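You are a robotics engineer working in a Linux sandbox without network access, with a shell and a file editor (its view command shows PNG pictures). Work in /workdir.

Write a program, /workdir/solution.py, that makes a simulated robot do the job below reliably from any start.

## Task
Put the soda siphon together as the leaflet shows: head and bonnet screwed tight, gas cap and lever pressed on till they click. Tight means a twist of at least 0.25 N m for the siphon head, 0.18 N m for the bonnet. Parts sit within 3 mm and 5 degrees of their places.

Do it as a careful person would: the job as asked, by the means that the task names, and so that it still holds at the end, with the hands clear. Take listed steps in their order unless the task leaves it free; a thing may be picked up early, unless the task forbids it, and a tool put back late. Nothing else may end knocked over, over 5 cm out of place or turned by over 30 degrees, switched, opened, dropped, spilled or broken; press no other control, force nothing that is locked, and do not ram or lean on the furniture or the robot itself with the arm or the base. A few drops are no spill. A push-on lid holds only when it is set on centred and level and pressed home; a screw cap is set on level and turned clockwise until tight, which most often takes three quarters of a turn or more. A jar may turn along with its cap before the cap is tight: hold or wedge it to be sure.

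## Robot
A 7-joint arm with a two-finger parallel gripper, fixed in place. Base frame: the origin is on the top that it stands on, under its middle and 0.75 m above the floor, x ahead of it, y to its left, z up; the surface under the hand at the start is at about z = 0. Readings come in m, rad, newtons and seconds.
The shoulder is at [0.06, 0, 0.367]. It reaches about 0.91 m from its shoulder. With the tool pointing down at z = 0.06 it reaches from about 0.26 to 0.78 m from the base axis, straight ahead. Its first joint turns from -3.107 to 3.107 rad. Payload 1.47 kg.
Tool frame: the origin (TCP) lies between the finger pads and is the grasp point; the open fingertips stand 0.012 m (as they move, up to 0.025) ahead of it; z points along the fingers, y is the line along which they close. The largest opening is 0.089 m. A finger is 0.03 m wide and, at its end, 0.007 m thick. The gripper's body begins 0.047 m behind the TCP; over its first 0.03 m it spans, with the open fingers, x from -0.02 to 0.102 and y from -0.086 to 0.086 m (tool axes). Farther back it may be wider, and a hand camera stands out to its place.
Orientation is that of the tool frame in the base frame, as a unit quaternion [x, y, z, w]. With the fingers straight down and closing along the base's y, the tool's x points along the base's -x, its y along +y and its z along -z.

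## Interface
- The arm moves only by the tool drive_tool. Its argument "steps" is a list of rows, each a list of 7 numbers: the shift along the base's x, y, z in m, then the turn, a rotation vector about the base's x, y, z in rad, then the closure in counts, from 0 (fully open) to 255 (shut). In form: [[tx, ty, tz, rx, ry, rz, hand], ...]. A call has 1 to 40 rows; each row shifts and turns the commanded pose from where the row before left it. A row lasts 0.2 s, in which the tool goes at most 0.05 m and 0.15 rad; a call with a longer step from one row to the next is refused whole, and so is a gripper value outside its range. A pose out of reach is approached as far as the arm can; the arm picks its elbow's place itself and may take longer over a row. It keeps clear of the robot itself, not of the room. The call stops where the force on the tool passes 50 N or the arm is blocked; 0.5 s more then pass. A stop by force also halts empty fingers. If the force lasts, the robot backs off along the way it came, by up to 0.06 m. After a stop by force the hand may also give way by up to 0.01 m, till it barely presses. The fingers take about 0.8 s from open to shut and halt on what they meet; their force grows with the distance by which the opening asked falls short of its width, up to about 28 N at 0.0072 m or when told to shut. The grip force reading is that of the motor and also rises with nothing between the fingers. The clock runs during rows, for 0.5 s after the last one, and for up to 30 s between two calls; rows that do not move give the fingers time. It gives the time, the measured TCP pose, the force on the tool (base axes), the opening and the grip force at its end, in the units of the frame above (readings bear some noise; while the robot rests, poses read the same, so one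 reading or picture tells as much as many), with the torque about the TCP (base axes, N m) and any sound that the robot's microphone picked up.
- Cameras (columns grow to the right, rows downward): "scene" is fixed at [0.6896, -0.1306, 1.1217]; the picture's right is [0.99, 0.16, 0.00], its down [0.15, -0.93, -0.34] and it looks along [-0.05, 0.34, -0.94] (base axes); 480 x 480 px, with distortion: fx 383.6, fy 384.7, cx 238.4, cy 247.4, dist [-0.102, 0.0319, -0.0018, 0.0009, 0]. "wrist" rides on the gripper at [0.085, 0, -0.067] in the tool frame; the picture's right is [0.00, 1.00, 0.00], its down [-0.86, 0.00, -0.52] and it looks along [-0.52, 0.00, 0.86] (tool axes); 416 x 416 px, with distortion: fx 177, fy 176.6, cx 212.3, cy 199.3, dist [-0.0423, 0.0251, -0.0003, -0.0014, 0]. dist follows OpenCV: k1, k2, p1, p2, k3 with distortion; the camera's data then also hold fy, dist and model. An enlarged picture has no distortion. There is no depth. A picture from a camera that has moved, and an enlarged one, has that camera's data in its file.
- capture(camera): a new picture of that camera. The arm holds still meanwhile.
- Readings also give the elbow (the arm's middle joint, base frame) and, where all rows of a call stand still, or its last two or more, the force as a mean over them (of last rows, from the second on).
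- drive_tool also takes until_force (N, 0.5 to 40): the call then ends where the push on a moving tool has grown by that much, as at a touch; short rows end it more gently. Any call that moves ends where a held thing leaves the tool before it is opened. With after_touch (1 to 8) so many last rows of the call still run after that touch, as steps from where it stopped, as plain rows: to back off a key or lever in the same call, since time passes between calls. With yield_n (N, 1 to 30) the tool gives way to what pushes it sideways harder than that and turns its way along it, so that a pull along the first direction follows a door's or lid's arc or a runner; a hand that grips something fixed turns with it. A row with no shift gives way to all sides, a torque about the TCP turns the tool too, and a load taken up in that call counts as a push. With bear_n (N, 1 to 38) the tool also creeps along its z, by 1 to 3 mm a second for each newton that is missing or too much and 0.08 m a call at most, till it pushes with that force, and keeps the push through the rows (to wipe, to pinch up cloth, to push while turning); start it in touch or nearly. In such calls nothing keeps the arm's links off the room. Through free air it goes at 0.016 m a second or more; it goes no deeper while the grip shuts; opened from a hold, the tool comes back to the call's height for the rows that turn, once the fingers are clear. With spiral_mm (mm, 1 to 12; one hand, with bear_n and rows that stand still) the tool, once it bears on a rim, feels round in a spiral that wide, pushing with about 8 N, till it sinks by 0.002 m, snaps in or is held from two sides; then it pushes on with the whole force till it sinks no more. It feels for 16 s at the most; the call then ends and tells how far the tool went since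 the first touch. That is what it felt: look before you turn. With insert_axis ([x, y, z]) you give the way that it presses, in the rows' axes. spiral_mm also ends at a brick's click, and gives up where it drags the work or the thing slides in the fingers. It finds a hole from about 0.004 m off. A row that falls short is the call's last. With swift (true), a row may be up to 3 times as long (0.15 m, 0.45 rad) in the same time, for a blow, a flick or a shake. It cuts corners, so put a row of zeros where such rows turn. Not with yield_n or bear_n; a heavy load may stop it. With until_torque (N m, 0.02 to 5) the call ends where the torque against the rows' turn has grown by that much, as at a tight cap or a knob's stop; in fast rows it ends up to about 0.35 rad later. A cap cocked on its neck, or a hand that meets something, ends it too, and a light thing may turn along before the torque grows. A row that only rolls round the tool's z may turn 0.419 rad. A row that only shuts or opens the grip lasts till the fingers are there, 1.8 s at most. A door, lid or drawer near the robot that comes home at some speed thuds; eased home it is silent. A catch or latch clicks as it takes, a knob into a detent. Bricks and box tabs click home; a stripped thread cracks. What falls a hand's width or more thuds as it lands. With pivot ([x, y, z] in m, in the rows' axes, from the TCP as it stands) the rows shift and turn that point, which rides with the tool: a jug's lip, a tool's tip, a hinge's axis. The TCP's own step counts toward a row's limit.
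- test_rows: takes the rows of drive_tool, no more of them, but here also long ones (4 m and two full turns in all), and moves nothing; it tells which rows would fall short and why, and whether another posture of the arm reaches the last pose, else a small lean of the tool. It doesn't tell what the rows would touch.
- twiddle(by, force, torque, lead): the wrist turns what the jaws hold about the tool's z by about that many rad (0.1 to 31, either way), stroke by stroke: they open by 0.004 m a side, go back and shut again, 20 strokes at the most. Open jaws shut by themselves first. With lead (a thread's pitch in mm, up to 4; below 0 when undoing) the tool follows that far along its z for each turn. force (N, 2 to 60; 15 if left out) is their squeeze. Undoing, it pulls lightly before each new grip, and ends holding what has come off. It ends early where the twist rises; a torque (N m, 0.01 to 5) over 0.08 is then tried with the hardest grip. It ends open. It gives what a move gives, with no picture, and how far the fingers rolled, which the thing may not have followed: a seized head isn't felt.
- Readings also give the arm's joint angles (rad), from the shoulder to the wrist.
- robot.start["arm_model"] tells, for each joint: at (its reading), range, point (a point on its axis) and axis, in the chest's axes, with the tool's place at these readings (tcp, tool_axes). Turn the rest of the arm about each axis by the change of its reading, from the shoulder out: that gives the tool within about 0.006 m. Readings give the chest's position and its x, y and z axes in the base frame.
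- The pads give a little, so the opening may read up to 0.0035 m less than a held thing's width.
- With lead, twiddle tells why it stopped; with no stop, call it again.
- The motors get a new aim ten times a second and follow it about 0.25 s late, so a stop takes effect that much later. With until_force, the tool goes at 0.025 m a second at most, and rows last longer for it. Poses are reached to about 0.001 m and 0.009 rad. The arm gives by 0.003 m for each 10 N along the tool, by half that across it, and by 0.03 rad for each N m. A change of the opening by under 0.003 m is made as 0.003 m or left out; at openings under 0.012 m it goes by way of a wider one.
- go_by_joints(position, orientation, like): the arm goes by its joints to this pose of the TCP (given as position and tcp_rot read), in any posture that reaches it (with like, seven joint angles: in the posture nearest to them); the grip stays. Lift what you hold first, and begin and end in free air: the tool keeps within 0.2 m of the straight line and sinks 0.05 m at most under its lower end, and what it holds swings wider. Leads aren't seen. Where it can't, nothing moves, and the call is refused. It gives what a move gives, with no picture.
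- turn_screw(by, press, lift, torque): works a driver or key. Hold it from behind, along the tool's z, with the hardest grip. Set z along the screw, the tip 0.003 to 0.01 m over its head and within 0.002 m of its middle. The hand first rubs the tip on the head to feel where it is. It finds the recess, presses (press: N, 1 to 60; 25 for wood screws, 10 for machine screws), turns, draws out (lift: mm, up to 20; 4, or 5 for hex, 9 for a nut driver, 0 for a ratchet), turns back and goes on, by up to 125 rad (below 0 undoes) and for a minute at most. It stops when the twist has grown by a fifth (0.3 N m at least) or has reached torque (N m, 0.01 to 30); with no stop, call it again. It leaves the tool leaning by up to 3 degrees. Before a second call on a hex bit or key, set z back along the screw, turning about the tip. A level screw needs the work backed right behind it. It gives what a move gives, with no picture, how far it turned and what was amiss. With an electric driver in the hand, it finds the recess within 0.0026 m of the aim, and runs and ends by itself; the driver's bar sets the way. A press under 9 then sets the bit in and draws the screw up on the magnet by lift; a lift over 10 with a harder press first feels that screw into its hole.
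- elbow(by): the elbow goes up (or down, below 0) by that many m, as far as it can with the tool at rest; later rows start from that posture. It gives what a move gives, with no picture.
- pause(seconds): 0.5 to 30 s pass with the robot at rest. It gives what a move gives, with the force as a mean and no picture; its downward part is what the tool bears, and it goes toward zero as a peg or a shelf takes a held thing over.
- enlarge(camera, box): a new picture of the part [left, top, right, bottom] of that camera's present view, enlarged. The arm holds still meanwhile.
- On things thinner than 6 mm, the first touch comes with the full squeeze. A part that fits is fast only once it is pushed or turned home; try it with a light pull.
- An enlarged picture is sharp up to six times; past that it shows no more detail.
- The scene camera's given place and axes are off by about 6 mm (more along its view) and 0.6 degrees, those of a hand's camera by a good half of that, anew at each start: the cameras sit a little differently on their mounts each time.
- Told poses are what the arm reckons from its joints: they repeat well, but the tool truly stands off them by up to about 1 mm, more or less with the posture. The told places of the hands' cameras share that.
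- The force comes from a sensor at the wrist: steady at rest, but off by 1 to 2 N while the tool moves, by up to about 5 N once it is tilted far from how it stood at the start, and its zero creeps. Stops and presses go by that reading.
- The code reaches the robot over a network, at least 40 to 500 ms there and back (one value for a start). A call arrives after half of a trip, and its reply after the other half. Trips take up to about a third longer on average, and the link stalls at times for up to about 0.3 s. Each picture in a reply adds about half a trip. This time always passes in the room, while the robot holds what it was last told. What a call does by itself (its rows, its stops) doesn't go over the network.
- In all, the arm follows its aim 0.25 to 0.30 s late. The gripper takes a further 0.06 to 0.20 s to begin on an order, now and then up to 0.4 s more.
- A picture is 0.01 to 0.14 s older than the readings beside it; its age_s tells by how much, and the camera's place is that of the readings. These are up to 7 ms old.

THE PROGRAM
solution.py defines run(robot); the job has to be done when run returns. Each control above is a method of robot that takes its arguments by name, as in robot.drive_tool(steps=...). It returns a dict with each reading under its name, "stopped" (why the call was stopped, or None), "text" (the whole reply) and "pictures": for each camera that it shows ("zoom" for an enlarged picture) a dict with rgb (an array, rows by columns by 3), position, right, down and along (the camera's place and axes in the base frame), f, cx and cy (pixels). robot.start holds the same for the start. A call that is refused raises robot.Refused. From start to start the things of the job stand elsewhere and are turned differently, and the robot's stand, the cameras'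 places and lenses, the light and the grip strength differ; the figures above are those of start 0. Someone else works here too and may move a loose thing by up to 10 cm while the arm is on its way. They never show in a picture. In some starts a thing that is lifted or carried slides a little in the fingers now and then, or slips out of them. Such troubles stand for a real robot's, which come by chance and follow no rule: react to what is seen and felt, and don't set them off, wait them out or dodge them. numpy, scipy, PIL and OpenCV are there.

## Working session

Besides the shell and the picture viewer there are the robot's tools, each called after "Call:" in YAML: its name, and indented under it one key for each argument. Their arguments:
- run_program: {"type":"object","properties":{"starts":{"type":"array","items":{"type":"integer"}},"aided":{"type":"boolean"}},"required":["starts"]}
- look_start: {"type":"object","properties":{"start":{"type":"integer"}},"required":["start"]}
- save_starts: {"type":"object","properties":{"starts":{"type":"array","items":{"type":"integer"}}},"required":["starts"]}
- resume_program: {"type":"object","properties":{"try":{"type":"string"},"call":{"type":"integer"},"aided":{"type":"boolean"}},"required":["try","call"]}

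Start 0 reads:
time: 0.0
position: [0.2516, 0.4076, 0.3896]
tcp_rot: [0.001, 1.0, 0.0, 0.0]
contact_force: [0.0, 0.0, 0.0]
ft_torque: [0.0, 0.0, 0.0]
opening: 0.0888
grip_force: 0.1
joint angles: [0.99, -0.096, 0.136, 1.967, 0.014, 1.272, -2.021]
elbow: [0.067, 0.024, 0.6638]
chest position: [-0.0002, 0.0001, 0.3669]
chest axes: [[1.0, 0.0, 0.0], [0.0, 1.0, 0.0], [0.0, 0.0, 1.0]]
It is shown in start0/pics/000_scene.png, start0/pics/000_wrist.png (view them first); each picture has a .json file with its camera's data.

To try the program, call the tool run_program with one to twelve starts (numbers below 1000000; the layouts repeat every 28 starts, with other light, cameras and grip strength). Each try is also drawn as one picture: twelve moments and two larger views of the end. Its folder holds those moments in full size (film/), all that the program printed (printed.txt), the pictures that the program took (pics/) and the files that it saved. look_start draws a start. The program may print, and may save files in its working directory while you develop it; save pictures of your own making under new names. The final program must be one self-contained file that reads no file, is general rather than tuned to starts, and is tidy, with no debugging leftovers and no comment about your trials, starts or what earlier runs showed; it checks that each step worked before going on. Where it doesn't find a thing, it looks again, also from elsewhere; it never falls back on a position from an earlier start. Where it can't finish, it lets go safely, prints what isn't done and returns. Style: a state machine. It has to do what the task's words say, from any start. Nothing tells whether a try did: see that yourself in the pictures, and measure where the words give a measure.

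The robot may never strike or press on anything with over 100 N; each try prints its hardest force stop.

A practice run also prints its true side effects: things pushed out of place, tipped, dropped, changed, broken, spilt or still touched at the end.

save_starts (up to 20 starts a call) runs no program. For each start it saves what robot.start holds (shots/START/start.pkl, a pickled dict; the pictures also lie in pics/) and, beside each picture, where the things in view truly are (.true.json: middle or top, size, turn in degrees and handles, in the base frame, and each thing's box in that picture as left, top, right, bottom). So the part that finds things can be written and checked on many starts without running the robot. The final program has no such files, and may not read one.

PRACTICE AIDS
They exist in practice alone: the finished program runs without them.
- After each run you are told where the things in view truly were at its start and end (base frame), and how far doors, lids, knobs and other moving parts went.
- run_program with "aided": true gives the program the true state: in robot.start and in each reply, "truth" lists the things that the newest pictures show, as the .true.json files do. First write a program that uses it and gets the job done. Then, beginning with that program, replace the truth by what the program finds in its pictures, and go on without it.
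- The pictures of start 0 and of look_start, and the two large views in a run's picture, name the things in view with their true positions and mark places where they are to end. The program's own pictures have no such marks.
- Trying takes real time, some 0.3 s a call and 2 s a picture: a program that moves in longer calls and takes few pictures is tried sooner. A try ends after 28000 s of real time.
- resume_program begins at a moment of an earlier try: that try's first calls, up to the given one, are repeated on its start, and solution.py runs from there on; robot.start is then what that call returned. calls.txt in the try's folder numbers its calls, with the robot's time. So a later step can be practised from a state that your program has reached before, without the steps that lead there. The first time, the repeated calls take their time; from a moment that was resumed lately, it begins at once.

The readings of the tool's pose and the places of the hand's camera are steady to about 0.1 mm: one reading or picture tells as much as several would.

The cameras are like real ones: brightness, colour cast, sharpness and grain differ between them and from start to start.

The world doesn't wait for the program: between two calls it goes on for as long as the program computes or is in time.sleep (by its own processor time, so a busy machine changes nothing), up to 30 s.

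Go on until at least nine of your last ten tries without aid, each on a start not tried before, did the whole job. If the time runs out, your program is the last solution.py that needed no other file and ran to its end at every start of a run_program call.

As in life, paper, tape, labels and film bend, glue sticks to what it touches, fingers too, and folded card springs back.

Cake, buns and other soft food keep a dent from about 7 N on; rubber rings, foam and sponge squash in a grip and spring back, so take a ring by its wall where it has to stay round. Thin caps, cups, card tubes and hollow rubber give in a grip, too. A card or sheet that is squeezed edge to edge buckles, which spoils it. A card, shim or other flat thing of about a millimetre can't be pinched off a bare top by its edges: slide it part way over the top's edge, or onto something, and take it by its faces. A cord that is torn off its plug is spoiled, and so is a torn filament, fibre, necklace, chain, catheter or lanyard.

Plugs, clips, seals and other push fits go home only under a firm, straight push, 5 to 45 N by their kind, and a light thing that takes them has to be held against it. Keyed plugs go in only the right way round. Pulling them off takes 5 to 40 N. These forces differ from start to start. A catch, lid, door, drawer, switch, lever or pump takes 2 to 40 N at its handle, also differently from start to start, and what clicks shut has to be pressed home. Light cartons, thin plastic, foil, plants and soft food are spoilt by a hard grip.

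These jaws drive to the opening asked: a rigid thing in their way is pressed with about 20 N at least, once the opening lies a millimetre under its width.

```bash
cd /workdir; ls -laR . | head -50; cat start0/pics/*.json; nproc; free -g; python3 -c "import cv2, scipy, numpy; print(cv2.__version__, scipy.__version__, numpy.__version__)"; pip list 2>/dev/null
```

```text
.:
total 16
drwxr-xr-x  4 agent agent 4096 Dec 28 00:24 .
drwxr-xr-x 22 root  root  4096 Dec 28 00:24 ..
drwxr-xr-x  2 agent agent 4096 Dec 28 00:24 pics
drwxr-xr-x  3 agent agent 4096 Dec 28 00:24 start0

./pics:
total 8
drwxr-xr-x 2 agent agent 4096 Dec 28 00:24 .
drwxr-xr-x 4 agent agent 4096 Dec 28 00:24 ..

./start0:
total 12
drwxr-xr-x 3 agent agent 4096 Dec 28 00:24 .
drwxr-xr-x 4 agent agent 4096 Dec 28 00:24 ..
drwxr-xr-x 2 agent agent 4096 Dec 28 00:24 pics

./start0/pics:
total 552
drwxr-xr-x 2 agent agent   4096 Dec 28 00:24 .
drwxr-xr-x 3 agent agent   4096 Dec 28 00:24 ..
-rw-r--r-- 1 agent agent    275 Jan  1  1970 000_scene.json
-rw-r--r-- 1 agent agent 311031 Jan  1  1970 000_scene.png
-rw-r--r-- 1 agent agent    277 Jan  1  1970 000_wrist.json
-rw-r--r-- 1 agent agent 233966 Jan  1  1970 000_wrist.png
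{"position": [0.6896, -0.1306, 1.1217], "right": [0.987, 0.1605, 0.0], "down": [0.1509, -0.9277, -0.3415], "along": [-0.0548, 0.3371, -0.9399], "f": 383.6, "cx": 238.4, "cy": 247.4, "fy": 384.7, "dist": [-0.102, 0.0319, -0.0018, 0.0009, 0], "model": "radial", "age_s": 0.035}{"position": [0.1662, 0.4076, 0.4565], "right": [0.0015, 1.0, -0.0016], "down": [0.8556, -0.0005, 0.5178], "along": [0.5178, -0.0021, -0.8556], "f": 177.0, "cx": 212.3, "cy": 199.3, "fy": 176.6, "dist": [-0.0423, 0.0251, -0.0003, -0.0014, 0], "model": "radial", "age_s": 0.052}2
               total        used        free      shared  buff/cache   available
Mem:               3           0           3           0           0           3
Swap:              0           0           0
4.12.0 1.16.1 2.3.5
```

View /workdir/start0/pics/000_scene.png

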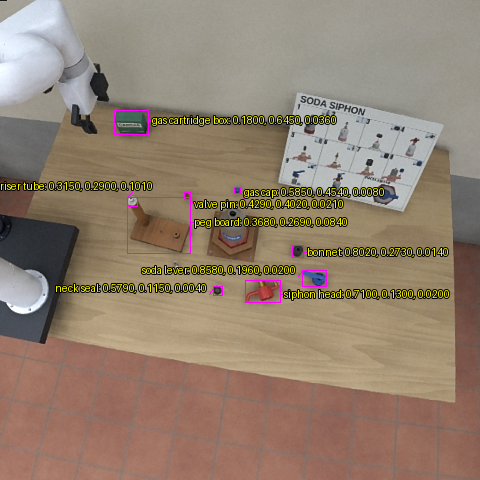

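View /workdir/start0/pics/000_wrist.png

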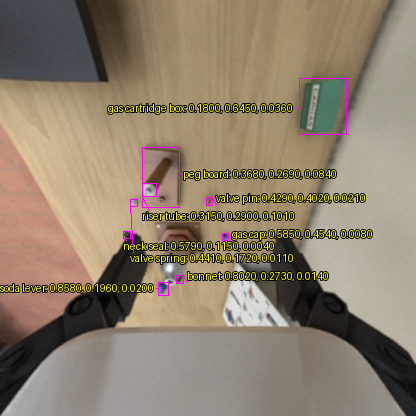

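Call:
save_starts:
  starts: [0,1,2,3,4,5,6,7,8,9,10,11,12,13,14,15,16,17,18,19]

```text
shots/0: start.pkl, pics/000_scene.true.json, pics/000_wrist.true.json
shots/1: start.pkl, pics/000_scene.true.json, pics/000_wrist.true.json
shots/2: start.pkl, pics/000_scene.true.json, pics/000_wrist.true.json
shots/3: start.pkl, pics/000_scene.true.json, pics/000_wrist.true.json
shots/4: start.pkl, pics/000_scene.true.json, pics/000_wrist.true.json
shots/5: start.pkl, pics/000_scene.true.json, pics/000_wrist.true.json
shots/6: start.pkl, pics/000_scene.true.json, pics/000_wrist.true.json
shots/7: start.pkl, pics/000_scene.true.json, pics/000_wrist.true.json
shots/8: start.pkl, pics/000_scene.true.json, pics/000_wrist.true.json
shots/9: start.pkl, pics/000_scene.true.json, pics/000_wrist.true.json
shots/10: start.pkl, pics/000_scene.true.json, pics/000_wrist.true.json
shots/11: start.pkl, pics/000_scene.true.json, pics/000_wrist.true.json
shots/12: start.pkl, pics/000_scene.true.json, pics/000_wrist.true.json
shots/13: start.pkl, pics/000_scene.true.json, pics/000_wrist.true.json
shots/14: start.pkl, pics/000_scene.true.json, pics/000_wrist.true.json
shots/15: start.pkl, pics/000_scene.true.json, pics/000_wrist.true.json
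shots/16: start.pkl, pics/000_scene.true.json, pics/000_wrist.true.json
shots/17: start.pkl, pics/000_scene.true.json, pics/000_wrist.true.json
shots/18: start.pkl, pics/000_scene.true.json, pics/000_wrist.true.json
shots/19: start.pkl, pics/000_scene.true.json, pics/000_wrist.true.json
```

```bash
cd /workdir; cat > solution.py <<'E'
import numpy as np, pickle
from PIL import Image
def run(robot):
    s=robot.start
    print({k:v for k,v in s.items() if k!='pictures'})
    print({k:{a:b for a,b in v.items() if a!='rgb'} for k,v in s['pictures'].items()})
    for i,b in enumerate([[275,70,445,240],[275,85,365,175],[355,95,445,185],[275,130,365,220],[345,130,435,220],[120,180,200,260],[195,185,275,265],[235,240,315,320],[275,230,355,310],[160,240,240,320]]):
        r=robot.enlarge(camera='scene',box=b)
        z=r['pictures']['zoom']
        print(r['text'], z['rgb'].shape, {a:b for a,b in z.items() if a!='rgb'})
E
```

```text
(no output)
```

Call:
run_program:
  starts: [0]
  aided: true

```text
start 0: the program ran to its end; ended at 1 s after 10 calls; force stops 0; side effects: none; picture: runs/002_start0/film.png
truly, at the start (base frame, m): riser tube middle [0.315, 0.29, 0.101], turned -7.0 degrees; neck seal middle [0.579, 0.115, 0.004], turned 138.0 degrees; valve spring middle [0.441, 0.172, 0.011], turned -113.0 degrees; valve pin middle [0.429, 0.402, 0.021], turned 144.0 degrees; siphon head middle [0.71, 0.13, 0.02], turned -153.0 degrees; bonnet middle [0.802, 0.273, 0.014], turned -157.0 degrees; gas cap middle [0.585, 0.454, 0.008], turned -168.0 degrees; soda lever middle [0.858, 0.196, 0.02], turned 85.0 degrees; peg board middle [0.368, 0.269, 0.084], turned -7.0 degrees; gas cartridge box middle [0.18, 0.645, 0.036], turned 6.0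 degrees
truly, at the end (base frame, m): riser tube middle [0.315, 0.29, 0.101], turned -7.0 degrees; neck seal middle [0.579, 0.115, 0.004], turned 138.0 degrees; valve spring middle [0.441, 0.172, 0.011], turned -113.0 degrees; valve pin middle [0.429, 0.402, 0.021], turned 144.0 degrees; siphon head middle [0.71, 0.13, 0.02], turned -153.0 degrees; bonnet middle [0.802, 0.273, 0.014], turned -157.0 degrees; gas cap middle [0.585, 0.454, 0.008], turned -168.0 degrees; soda lever middle [0.858, 0.196, 0.02], turned 85.0 degrees; peg board middle [0.368, 0.269, 0.084], turned -7.0 degrees; gas cartridge box middle [0.18, 0.645, 0.036], turned 6.0 degrees
: array([ 0.1509, -0.9277, -0.3415]), 'along': array([-0.0548,  0.3371, -0.9399]), 'f': 1967.2, 'cx': -187.1, 'cy': 851.1, 'age_s': 0.029}
4.94 times; it has an f, cx and cy of its own (480, 480, 3) {'position': array([ 0.6896, -0.1306,  1.1217]), 'right': array([0.987 , 0.1605, 0.    ]), 'down': array([ 0.1509, -0.9277, -0.3415]), 'along': array([-0.0548,  0.3371, -0.9399]), 'f': 1896.2, 'cx': -582.3, 'cy': 785.3, 'age_s': 0.029}
5.20 times; it has an f, cx and cy of its own (480, 480, 3) {'position': array([ 0.6896, -0.1306,  1.1217]), 'right': array([0.987 , 0.1605, 0.    ]), 'down': array([ 0.1509, -0.9277, -0.3415]), 'along': array([-0.0548,  0.3371, -0.9399]), 'f': 1995.2, 'cx': -190.7, 'cy': 620.8, 'age_s': 0.029}
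5.02 times; it has an f, cx and cy of its own (480, 480, 3) {'position': array([ 0.6896, -0.1306,  1.1217]), 'right': array([0.987 , 0.1605, 0.    ]), 'down': array([ 0.1509, -0.9277, -0.3415]), 'along': array([-0.0548,  0.3371, -0.9399]), 'f': 1925.8, 'cx': -539.1, 'cy': 611.7, 'age_s': 0.029}
5.89 times; it has an f, cx and cy of its own (480, 480, 3) {'position': array([ 0.6896, -0.1306,  1.1217]), 'right': array([0.987 , 0.1605, 0.    ]), 'down': array([ 0.1509, -0.9277, -0.3415]), 'along': array([-0.0548,  0.3371, -0.9399]), 'f': 2259.1, 'cx': 706.5, 'cy': 402.5, 'age_s': 0.029}
5.98 times; it has an f, cx and cy of its own (480, 480, 3) {'position': array([ 0.6896, -0.1306,  1.1217]), 'right': array([0.987 , 0.1605, 0.    ]), 'down': array([ 0.1509, -0.9277, -0.3415]), 'along': array([-0.0548,  0.3371, -0.9399]), 'f': 2293.7, 'cx': 260.3, 'cy': 373.8, 'age_s': 0.053}
5.95 times; it has an f, cx and cy of its own (480, 480, 3) {'position': array([ 0.6896, -0.1306,  1.1217]), 'right': array([0.987 , 0.1605, 0.    ]), 'down': array([ 0.1509, -0.9277, -0.3415]), 'along': array([-0.0548,  0.3371, -0.9399]), 'f': 2283.7, 'cx': 20.2, 'cy': 44.5, 'age_s': 0.047}
5.90 times; it has an f, cx and cy of its own (480, 480, 3) {'position': array([ 0.6896, -0.1306,  1.1217]), 'right': array([0.987 , 0.1605, 0.    ]), 'down': array([ 0.1509, -0.9277, -0.3415]), 'along': array([-0.0548,  0.3371, -0.9399]), 'f': 2264.0, 'cx': -216.3, 'cy': 104.6, 'age_s': 0.047}
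5.95 times; it has an f, cx and cy of its own (480, 480, 3) {'position': array([ 0.6896, -0.1306,  1.1217]), 'right': array([0.987 , 0.1605, 0.    ]), 'down': array([ 0.1509, -0.9277, -0.3415]), 'along': array([-0.0548,  0.3371, -0.9399]), 'f': 2281.2, 'cx': 470.5, 'cy': 44.5, 'age_s': 0.037}
```

```bash
cd /workdir; ls -R runs | head -60; cat runs/002_start0/printed.txt | head -20; cat runs/002_start0/calls.txt; cat shots/0/pics/000_scene.true.json
```

```text
runs:
002_start0

runs/002_start0:
calls.txt
film
film.png
pics
printed.txt
solution.py

runs/002_start0/film:
00_0s.png
01_0s.png
02_0s.png
03_0s.png
04_0s.png
05_0s.png
06_1s.png
07_1s.png
08_1s.png
09_1s.png
10_1s.png
11_1s.png

runs/002_start0/pics:
000_scene.json
000_scene.png
000_wrist.json
000_wrist.png
001_zoom.json
001_zoom.png
002_zoom.json
002_zoom.png
003_zoom.json
003_zoom.png
004_zoom.json
004_zoom.png
005_zoom.json
005_zoom.png
006_zoom.json
006_zoom.png
007_zoom.json
007_zoom.png
008_zoom.json
008_zoom.png
009_zoom.json
009_zoom.png
010_zoom.json
010_zoom.png
{'stopped': None, 'text': 'time: 0.0\nposition: [0.2516, 0.4076, 0.3896]\ntcp_rot: [0.001, 1.0, 0.0, 0.0]\ncontact_force: [0.0, 0.0, 0.0]\nft_torque: [0.0, 0.0, 0.0]\nopening: 0.0888\ngrip_force: 0.1\njoint angles: [0.99, -0.096, 0.136, 1.967, 0.014, 1.272, -2.021]\nelbow: [0.067, 0.024, 0.6638]\nchest position: [-0.0002, 0.0001, 0.3669]\nchest axes: [[1.0, 0.0, 0.0], [0.0, 1.0, 0.0], [0.0, 0.0, 1.0]]', 'time': 0.0, 'position': [0.2516, 0.4076, 0.3896], 'tcp_rot': [0.001, 1.0, 0.0, 0.0], 'contact_force': [0.0, 0.0, 0.0], 'ft_torque': [0.0, 0.0, 0.0], 'opening': 0.0888, 'grip_force': 0.1, 'joint angles': [0.99, -0.096, 0.136, 1.967, 0.014, 1.272, -2.021], 'elbow': [0.067, 0.024, 0.6638], 'chest position': [-0.0002, 0.0001, 0.3669], 'chest axes':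 [[1.0, 0.0, 0.0], [0.0, 1.0, 0.0], [0.0, 0.0, 1.0]], 'truth': [{'name': 'riser tube', 'centre': [0.315, 0.29, 0.101], 'size': [0.026, 0.026, 0.166], 'yaw': -7.0, 'tilt': 0, 'foot_top_z': [0.018, 0.184]}, {'name': 'neck seal', 'centre': [0.579, 0.115, 0.004], 'size': [0.026, 0.026, 0.008], 'yaw': 138.0, 'tilt': 0, 'foot_top_z': [0.0, 0.008]}, {'name': 'valve spring', 'centre': [0.441, 0.172, 0.011], 'size': [0.012, 0.012, 0.022], 'yaw': -113.0, 'tilt': 0, 'foot_top_z': [0.0, 0.022]}, {'name': 'valve pin', 'centre': [0.429, 0.402, 0.021], 'size': [0.016, 0.016, 0.042], 'yaw': 144.0, 'tilt': 0, 'foot_top_z': [0.0, 0.042]}, {'name': 'siphon head', 'centre': [0.71, 0.13, 0.02], 'size': [0.044, 0.11, 0.054], 'yaw': -153.0, 'tilt': 90, 'foot_top_z': [-0.012, 0.052]}, {'name': 'bonnet', 'centre': [0.802, 0.273, 0.014], 'size': [0.031, 0.031, 0.027], 'yaw': -157.0, 'tilt': 0, 'foot_top_z': [0.0, 0.027]}, {'name': 'gas cap', 'centre': [0.585, 0.454, 0.008], 'size': [0.018, 0.018, 0.015], 'yaw': -168.0, 'tilt': 0, 'foot_top_z': [0.0, 0.015]}, {'name': 'soda lever', 'centre': [0.858, 0.196, 0.02], 'size': [0.039, 0.075, 0.041], 'yaw': 85.0, 'tilt': 0, 'foot_top_z': [0.0, 0.041]}, {'name': 'peg board', 'centre': [0.368, 0.269, 0.084], 'size': [0.17, 0.09, 0.168], 'yaw': -7.0, 'tilt': 0, 'foot_top_z': [0.0, 0.168]}, {'name': 'gas cartridge box', 'centre': [0.18, 0.645, 0.036], 'size': [0.095, 0.042, 0.072], 'yaw': 6.0, 'tilt': 0, 'foot_top_z': [0.0, 0.072]}], 'arm_model': {'at': [0.9889, -0.09652, 0.13596, 1.96611, 0.01361, 1.272, -2.02022], 'range': [[-3.05433, 3.05433], [-2.02458, 2.05949], [-3.05433, 3.05433], [-0.05236, 3.15905], [-3.05433, 3.05433], [-1.65806, 3.10669], [-3.05433, 3.05433]], 'point': [[0.06, 0.0, 0.0], [0.06, 0.0, 0.0], [0.0445, -0.0236, 0.2917], [0.067, 0.0236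, 0.2967], [0.2185, 0.3392, 0.2696], [0.2185, 0.3392, 0.2696], [0.2516, 0.4075, 0.1726]], 'axis': [[0.0, 0.0, 1.0], [-0.8354, 0.5496, 0.0], [-0.053, -0.0806, 0.9953], [-0.9018, 0.4319, -0.0131], [0.4161, 0.8601, -0.2951], [-0.9002, 0.4355, -0.0001], [-0.0003, -0.0008, -1.0]], 'slides': [False, False, False, False, False, False, False], 'tcp': [0.2515, 0.4074, 0.0228], 'tool_axes': [[-1.0, 0.0011, 0.0003], [0.0011, 1.0, -0.0008], [-0.0003, -0.0008, -1.0]]}}
{'scene': {'position': array([ 0.6896, -0.1306,  1.1217]), 'right': array([0.987 , 0.1605, 0.    ]), 'down': array([ 0.1509, -0.9277, -0.3415]), 'along': array([-0.0548,  0.3371, -0.9399]), 'f': 383.6, 'cx': 238.4, 'cy': 247.4, 'fy': 384.7, 'dist': array([-0.102 ,  0.0319, -0.0018,  0.0009,  0.    ]), 'model': 'radial', 'age_s': 0.035}, 'wrist': {'position': array([0.1662, 0.4076, 0.4565]), 'right': array([ 0.0015,  1.    , -0.0016]), 'down': array([ 8.556e-01, -5.000e-04,  5.178e-01]), 'along': array([ 0.5178, -0.0021, -0.8556]), 'f': 177.0, 'cx': 212.3, 'cy': 199.3, 'fy': 176.6, 'dist': array([-0.0423,  0.0251, -0.0003, -0.0014,  0.    ]), 'model': 'radial', 'age_s': 0.052}}
2.68 times; it has an f, cx and cy of its own (480, 480, 3) {'position': array([ 0.6896, -0.1306,  1.1217]), 'right': array([0.987 , 0.1605, 0.    ]), 'down': array([ 0.1509, -0.9277, -0.3415]), 'along': array([-0.0548,  0.3371, -0.9399]), 'f': 1027.4, 'cx': -98.2, 'cy': 496.9, 'age_s': 0.028}
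5.13 times; it has an f, cx and cy of its own (480, 480, 3) {'position': array([ 0.6896, -0.1306,  1.1217]), 'right': array([0.987 , 0.1605, 0.    ]), 'down': array([ 0.1509, -0.9277, -0.3415]), 'along': array([-0.0548,  0.3371, -0.9399]), 'f': 1967.2, 'cx': -187.1, 'cy': 851.1, 'age_s': 0.029}
4.94 times; it has an f, cx and cy of its own (480, 480, 3) {'position': array([ 0.6896, -0.1306,  1.1217]), 'right': array([0.987 , 0.1605, 0.    ]), 'down': array([ 0.1509, -0.9277, -0.3415]), 'along': array([-0.0548,  0.3371, -0.9399]), 'f': 1896.2, 'cx': -582.3, 'cy': 785.3, 'age_s': 0.029}
5.20 times; it has an f, cx and cy of its own (480, 480, 3) {'position': array([ 0.6896, -0.1306,  1.1217]), 'right': array([0.987 , 0.1605, 0.    ]), 'down': array([ 0.1509, -0.9277, -0.3415]), 'along': array([-0.0548,  0.3371, -0.9399]), 'f': 1995.2, 'cx': -190.7, 'cy': 620.8, 'age_s': 0.029}
5.02 times; it has an f, cx and cy of its own (480, 480, 3) {'position': array([ 0.6896, -0.1306,  1.1217]), 'right': array([0.987 , 0.1605, 0.    ]), 'down': array([ 0.1509, -0.9277, -0.3415]), 'along': array([-0.0548,  0.3371, -0.9399]), 'f': 1925.8, 'cx': -539.1, 'cy': 611.7, 'age_s': 0.029}
5.89 times; it has an f, cx and cy of its own (480, 480, 3) {'position': array([ 0.6896, -0.1306,  1.1217]), 'right': array([0.987 , 0.1605, 0.    ]), 'down': array([ 0.1509, -0.9277, -0.3415]), 'along': array([-0.0548,  0.3371, -0.9399]), 'f': 2259.1, 'cx': 706.5, 'cy': 402.5, 'age_s': 0.029}
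5.98 times; it has an f, cx and cy of its own (480, 480, 3) {'position': array([ 0.6896, -0.1306,  1.1217]), 'right': array([0.987 , 0.1605, 0.    ]), 'down': array([ 0.1509, -0.9277, -0.3415]), 'along': array([-0.0548,  0.3371, -0.9399]), 'f': 2293.7, 'cx': 260.3, 'cy': 373.8, 'age_s': 0.053}
5.95 times; it has an f, cx and cy of its own (480, 480, 3) {'position': array([ 0.6896, -0.1306,  1.1217]), 'right': array([0.987 , 0.1605, 0.    ]), 'down': array([ 0.1509, -0.9277, -0.3415]), 'along': array([-0.0548,  0.3371, -0.9399]), 'f': 2283.7, 'cx': 20.2, 'cy': 44.5, 'age_s': 0.047}
5.90 times; it has an f, cx and cy of its own (480, 480, 3) {'position': array([ 0.6896, -0.1306,  1.1217]), 'right': array([0.987 , 0.1605, 0.    ]), 'down': array([ 0.1509, -0.9277, -0.3415]), 'along': array([-0.0548,  0.3371, -0.9399]), 'f': 2264.0, 'cx': -216.3, 'cy': 104.6, 'age_s': 0.047}
5.95 times; it has an f, cx and cy of its own (480, 480, 3) {'position': array([ 0.6896, -0.1306,  1.1217]), 'right': array([0.987 , 0.1605, 0.    ]), 'down': array([ 0.1509, -0.9277, -0.3415]), 'along': array([-0.0548,  0.3371, -0.9399]), 'f': 2281.2, 'cx': 470.5, 'cy': 44.5, 'age_s': 0.037}
1 0.1 s enlarge
2 0.2 s enlarge
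3 0.3 s enlarge
4 0.4 s enlarge
5 0.5 s enlarge
6 0.6 s enlarge
7 0.7 s enlarge
8 0.8 s enlarge
9 0.9 s enlarge
10 1.0 s enlarge
{"time_s": 0.0, "things": [{"name": "riser tube", "centre": [0.315, 0.29, 0.101], "size": [0.026, 0.026, 0.166], "yaw": -7.0, "tilt": 0, "foot_top_z": [0.018, 0.184], "box": [127, 197, 137, 206]}, {"name": "neck seal", "centre": [0.579, 0.115, 0.004], "size": [0.026, 0.026, 0.008], "yaw": 138.0, "tilt": 0, "foot_top_z": [0.0, 0.008], "box": [213, 286, 222, 295]}, {"name": "valve spring", "centre": [0.441, 0.172, 0.011], "size": [0.012, 0.012, 0.022], "yaw": -113.0, "tilt": 0, "foot_top_z": [0.0, 0.022]}, {"name": "valve pin", "centre": [0.429, 0.402, 0.021], "size": [0.016, 0.016, 0.042], "yaw": 144.0, "tilt": 0, "foot_top_z": [0.0, 0.042], "box": [184, 192, 190, 199]}, {"name": "siphon head", "centre": [0.71, 0.13, 0.02], "size": [0.044, 0.11, 0.054], "yaw": -153.0, "tilt": 90, "foot_top_z": [-0.012, 0.052], "box": [245, 280, 280, 302]}, {"name": "bonnet", "centre": [0.802, 0.273, 0.014], "size": [0.031, 0.031, 0.027], "yaw": -157.0, "tilt": 0, "foot_top_z": [0.0, 0.027], "box": [292, 245, 303, 257]}, {"name": "gas cap", "centre": [0.585, 0.454, 0.008], "size": [0.018, 0.018, 0.015], "yaw": -168.0, "tilt": 0, "foot_top_z": [0.0, 0.015], "box": [234, 187, 240, 193]}, {"name": "soda lever", "centre": [0.858, 0.196, 0.02], "size": [0.039, 0.075, 0.041], "yaw": 85.0, "tilt": 0, "foot_top_z": [0.0, 0.041], "box": [302, 270, 326, 286]}, {"name": "peg board", "centre": [0.368, 0.269, 0.084], "size": [0.17, 0.09, 0.168], "yaw": -7.0, "tilt": 0, "foot_top_z": [0.0, 0.168], "box": [127, 197, 190, 253]}, {"name": "gas cartridge box", "centre": [0.18, 0.645, 0.036], "size": [0.095, 0.042, 0.072], "yaw": 6.0, "tilt": 0, "foot_top_z": [0.0, 0.072], "box": [114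, 110, 148, 134]}]}
```

```bash
cd /workdir; cat > mont.py <<'E'
import sys
from PIL import Image
def mont(files,out,cols=2,size=None):
    ims=[Image.open(f).convert('RGB') if isinstance(f,str) else Image.fromarray(f) for f in files]
    if size: ims=[i.resize((size,int(size*i.size[1]/i.size[0])),Image.LANCZOS) for i in ims]
    w=max(i.size[0] for i in ims);h=max(i.size[1] for i in ims)
    rows=(len(ims)+cols-1)//cols
    M=Image.new('RGB',(w*cols,h*rows))
    for k,i in enumerate(ims): M.paste(i,((k%cols)*w,(k//cols)*h))
    M.save(out)
if __name__=='__main__':
    mont(sys.argv[4:],sys.argv[1],int(sys.argv[2]),int(sys.argv[3]) or None)
E
mkdir -p v; P=runs/002_start0/pics; python3 mont.py v/a.png 2 720 $P/002_zoom.png $P/003_zoom.png $P/004_zoom.png $P/005_zoom.png;  python3 mont.py v/b.png 3 560 $P/001_zoom.png $P/006_zoom.png $P/007_zoom.png $P/008_zoom.png $P/009_zoom.png $P/010_zoom.png
```

```text
(no output)
```

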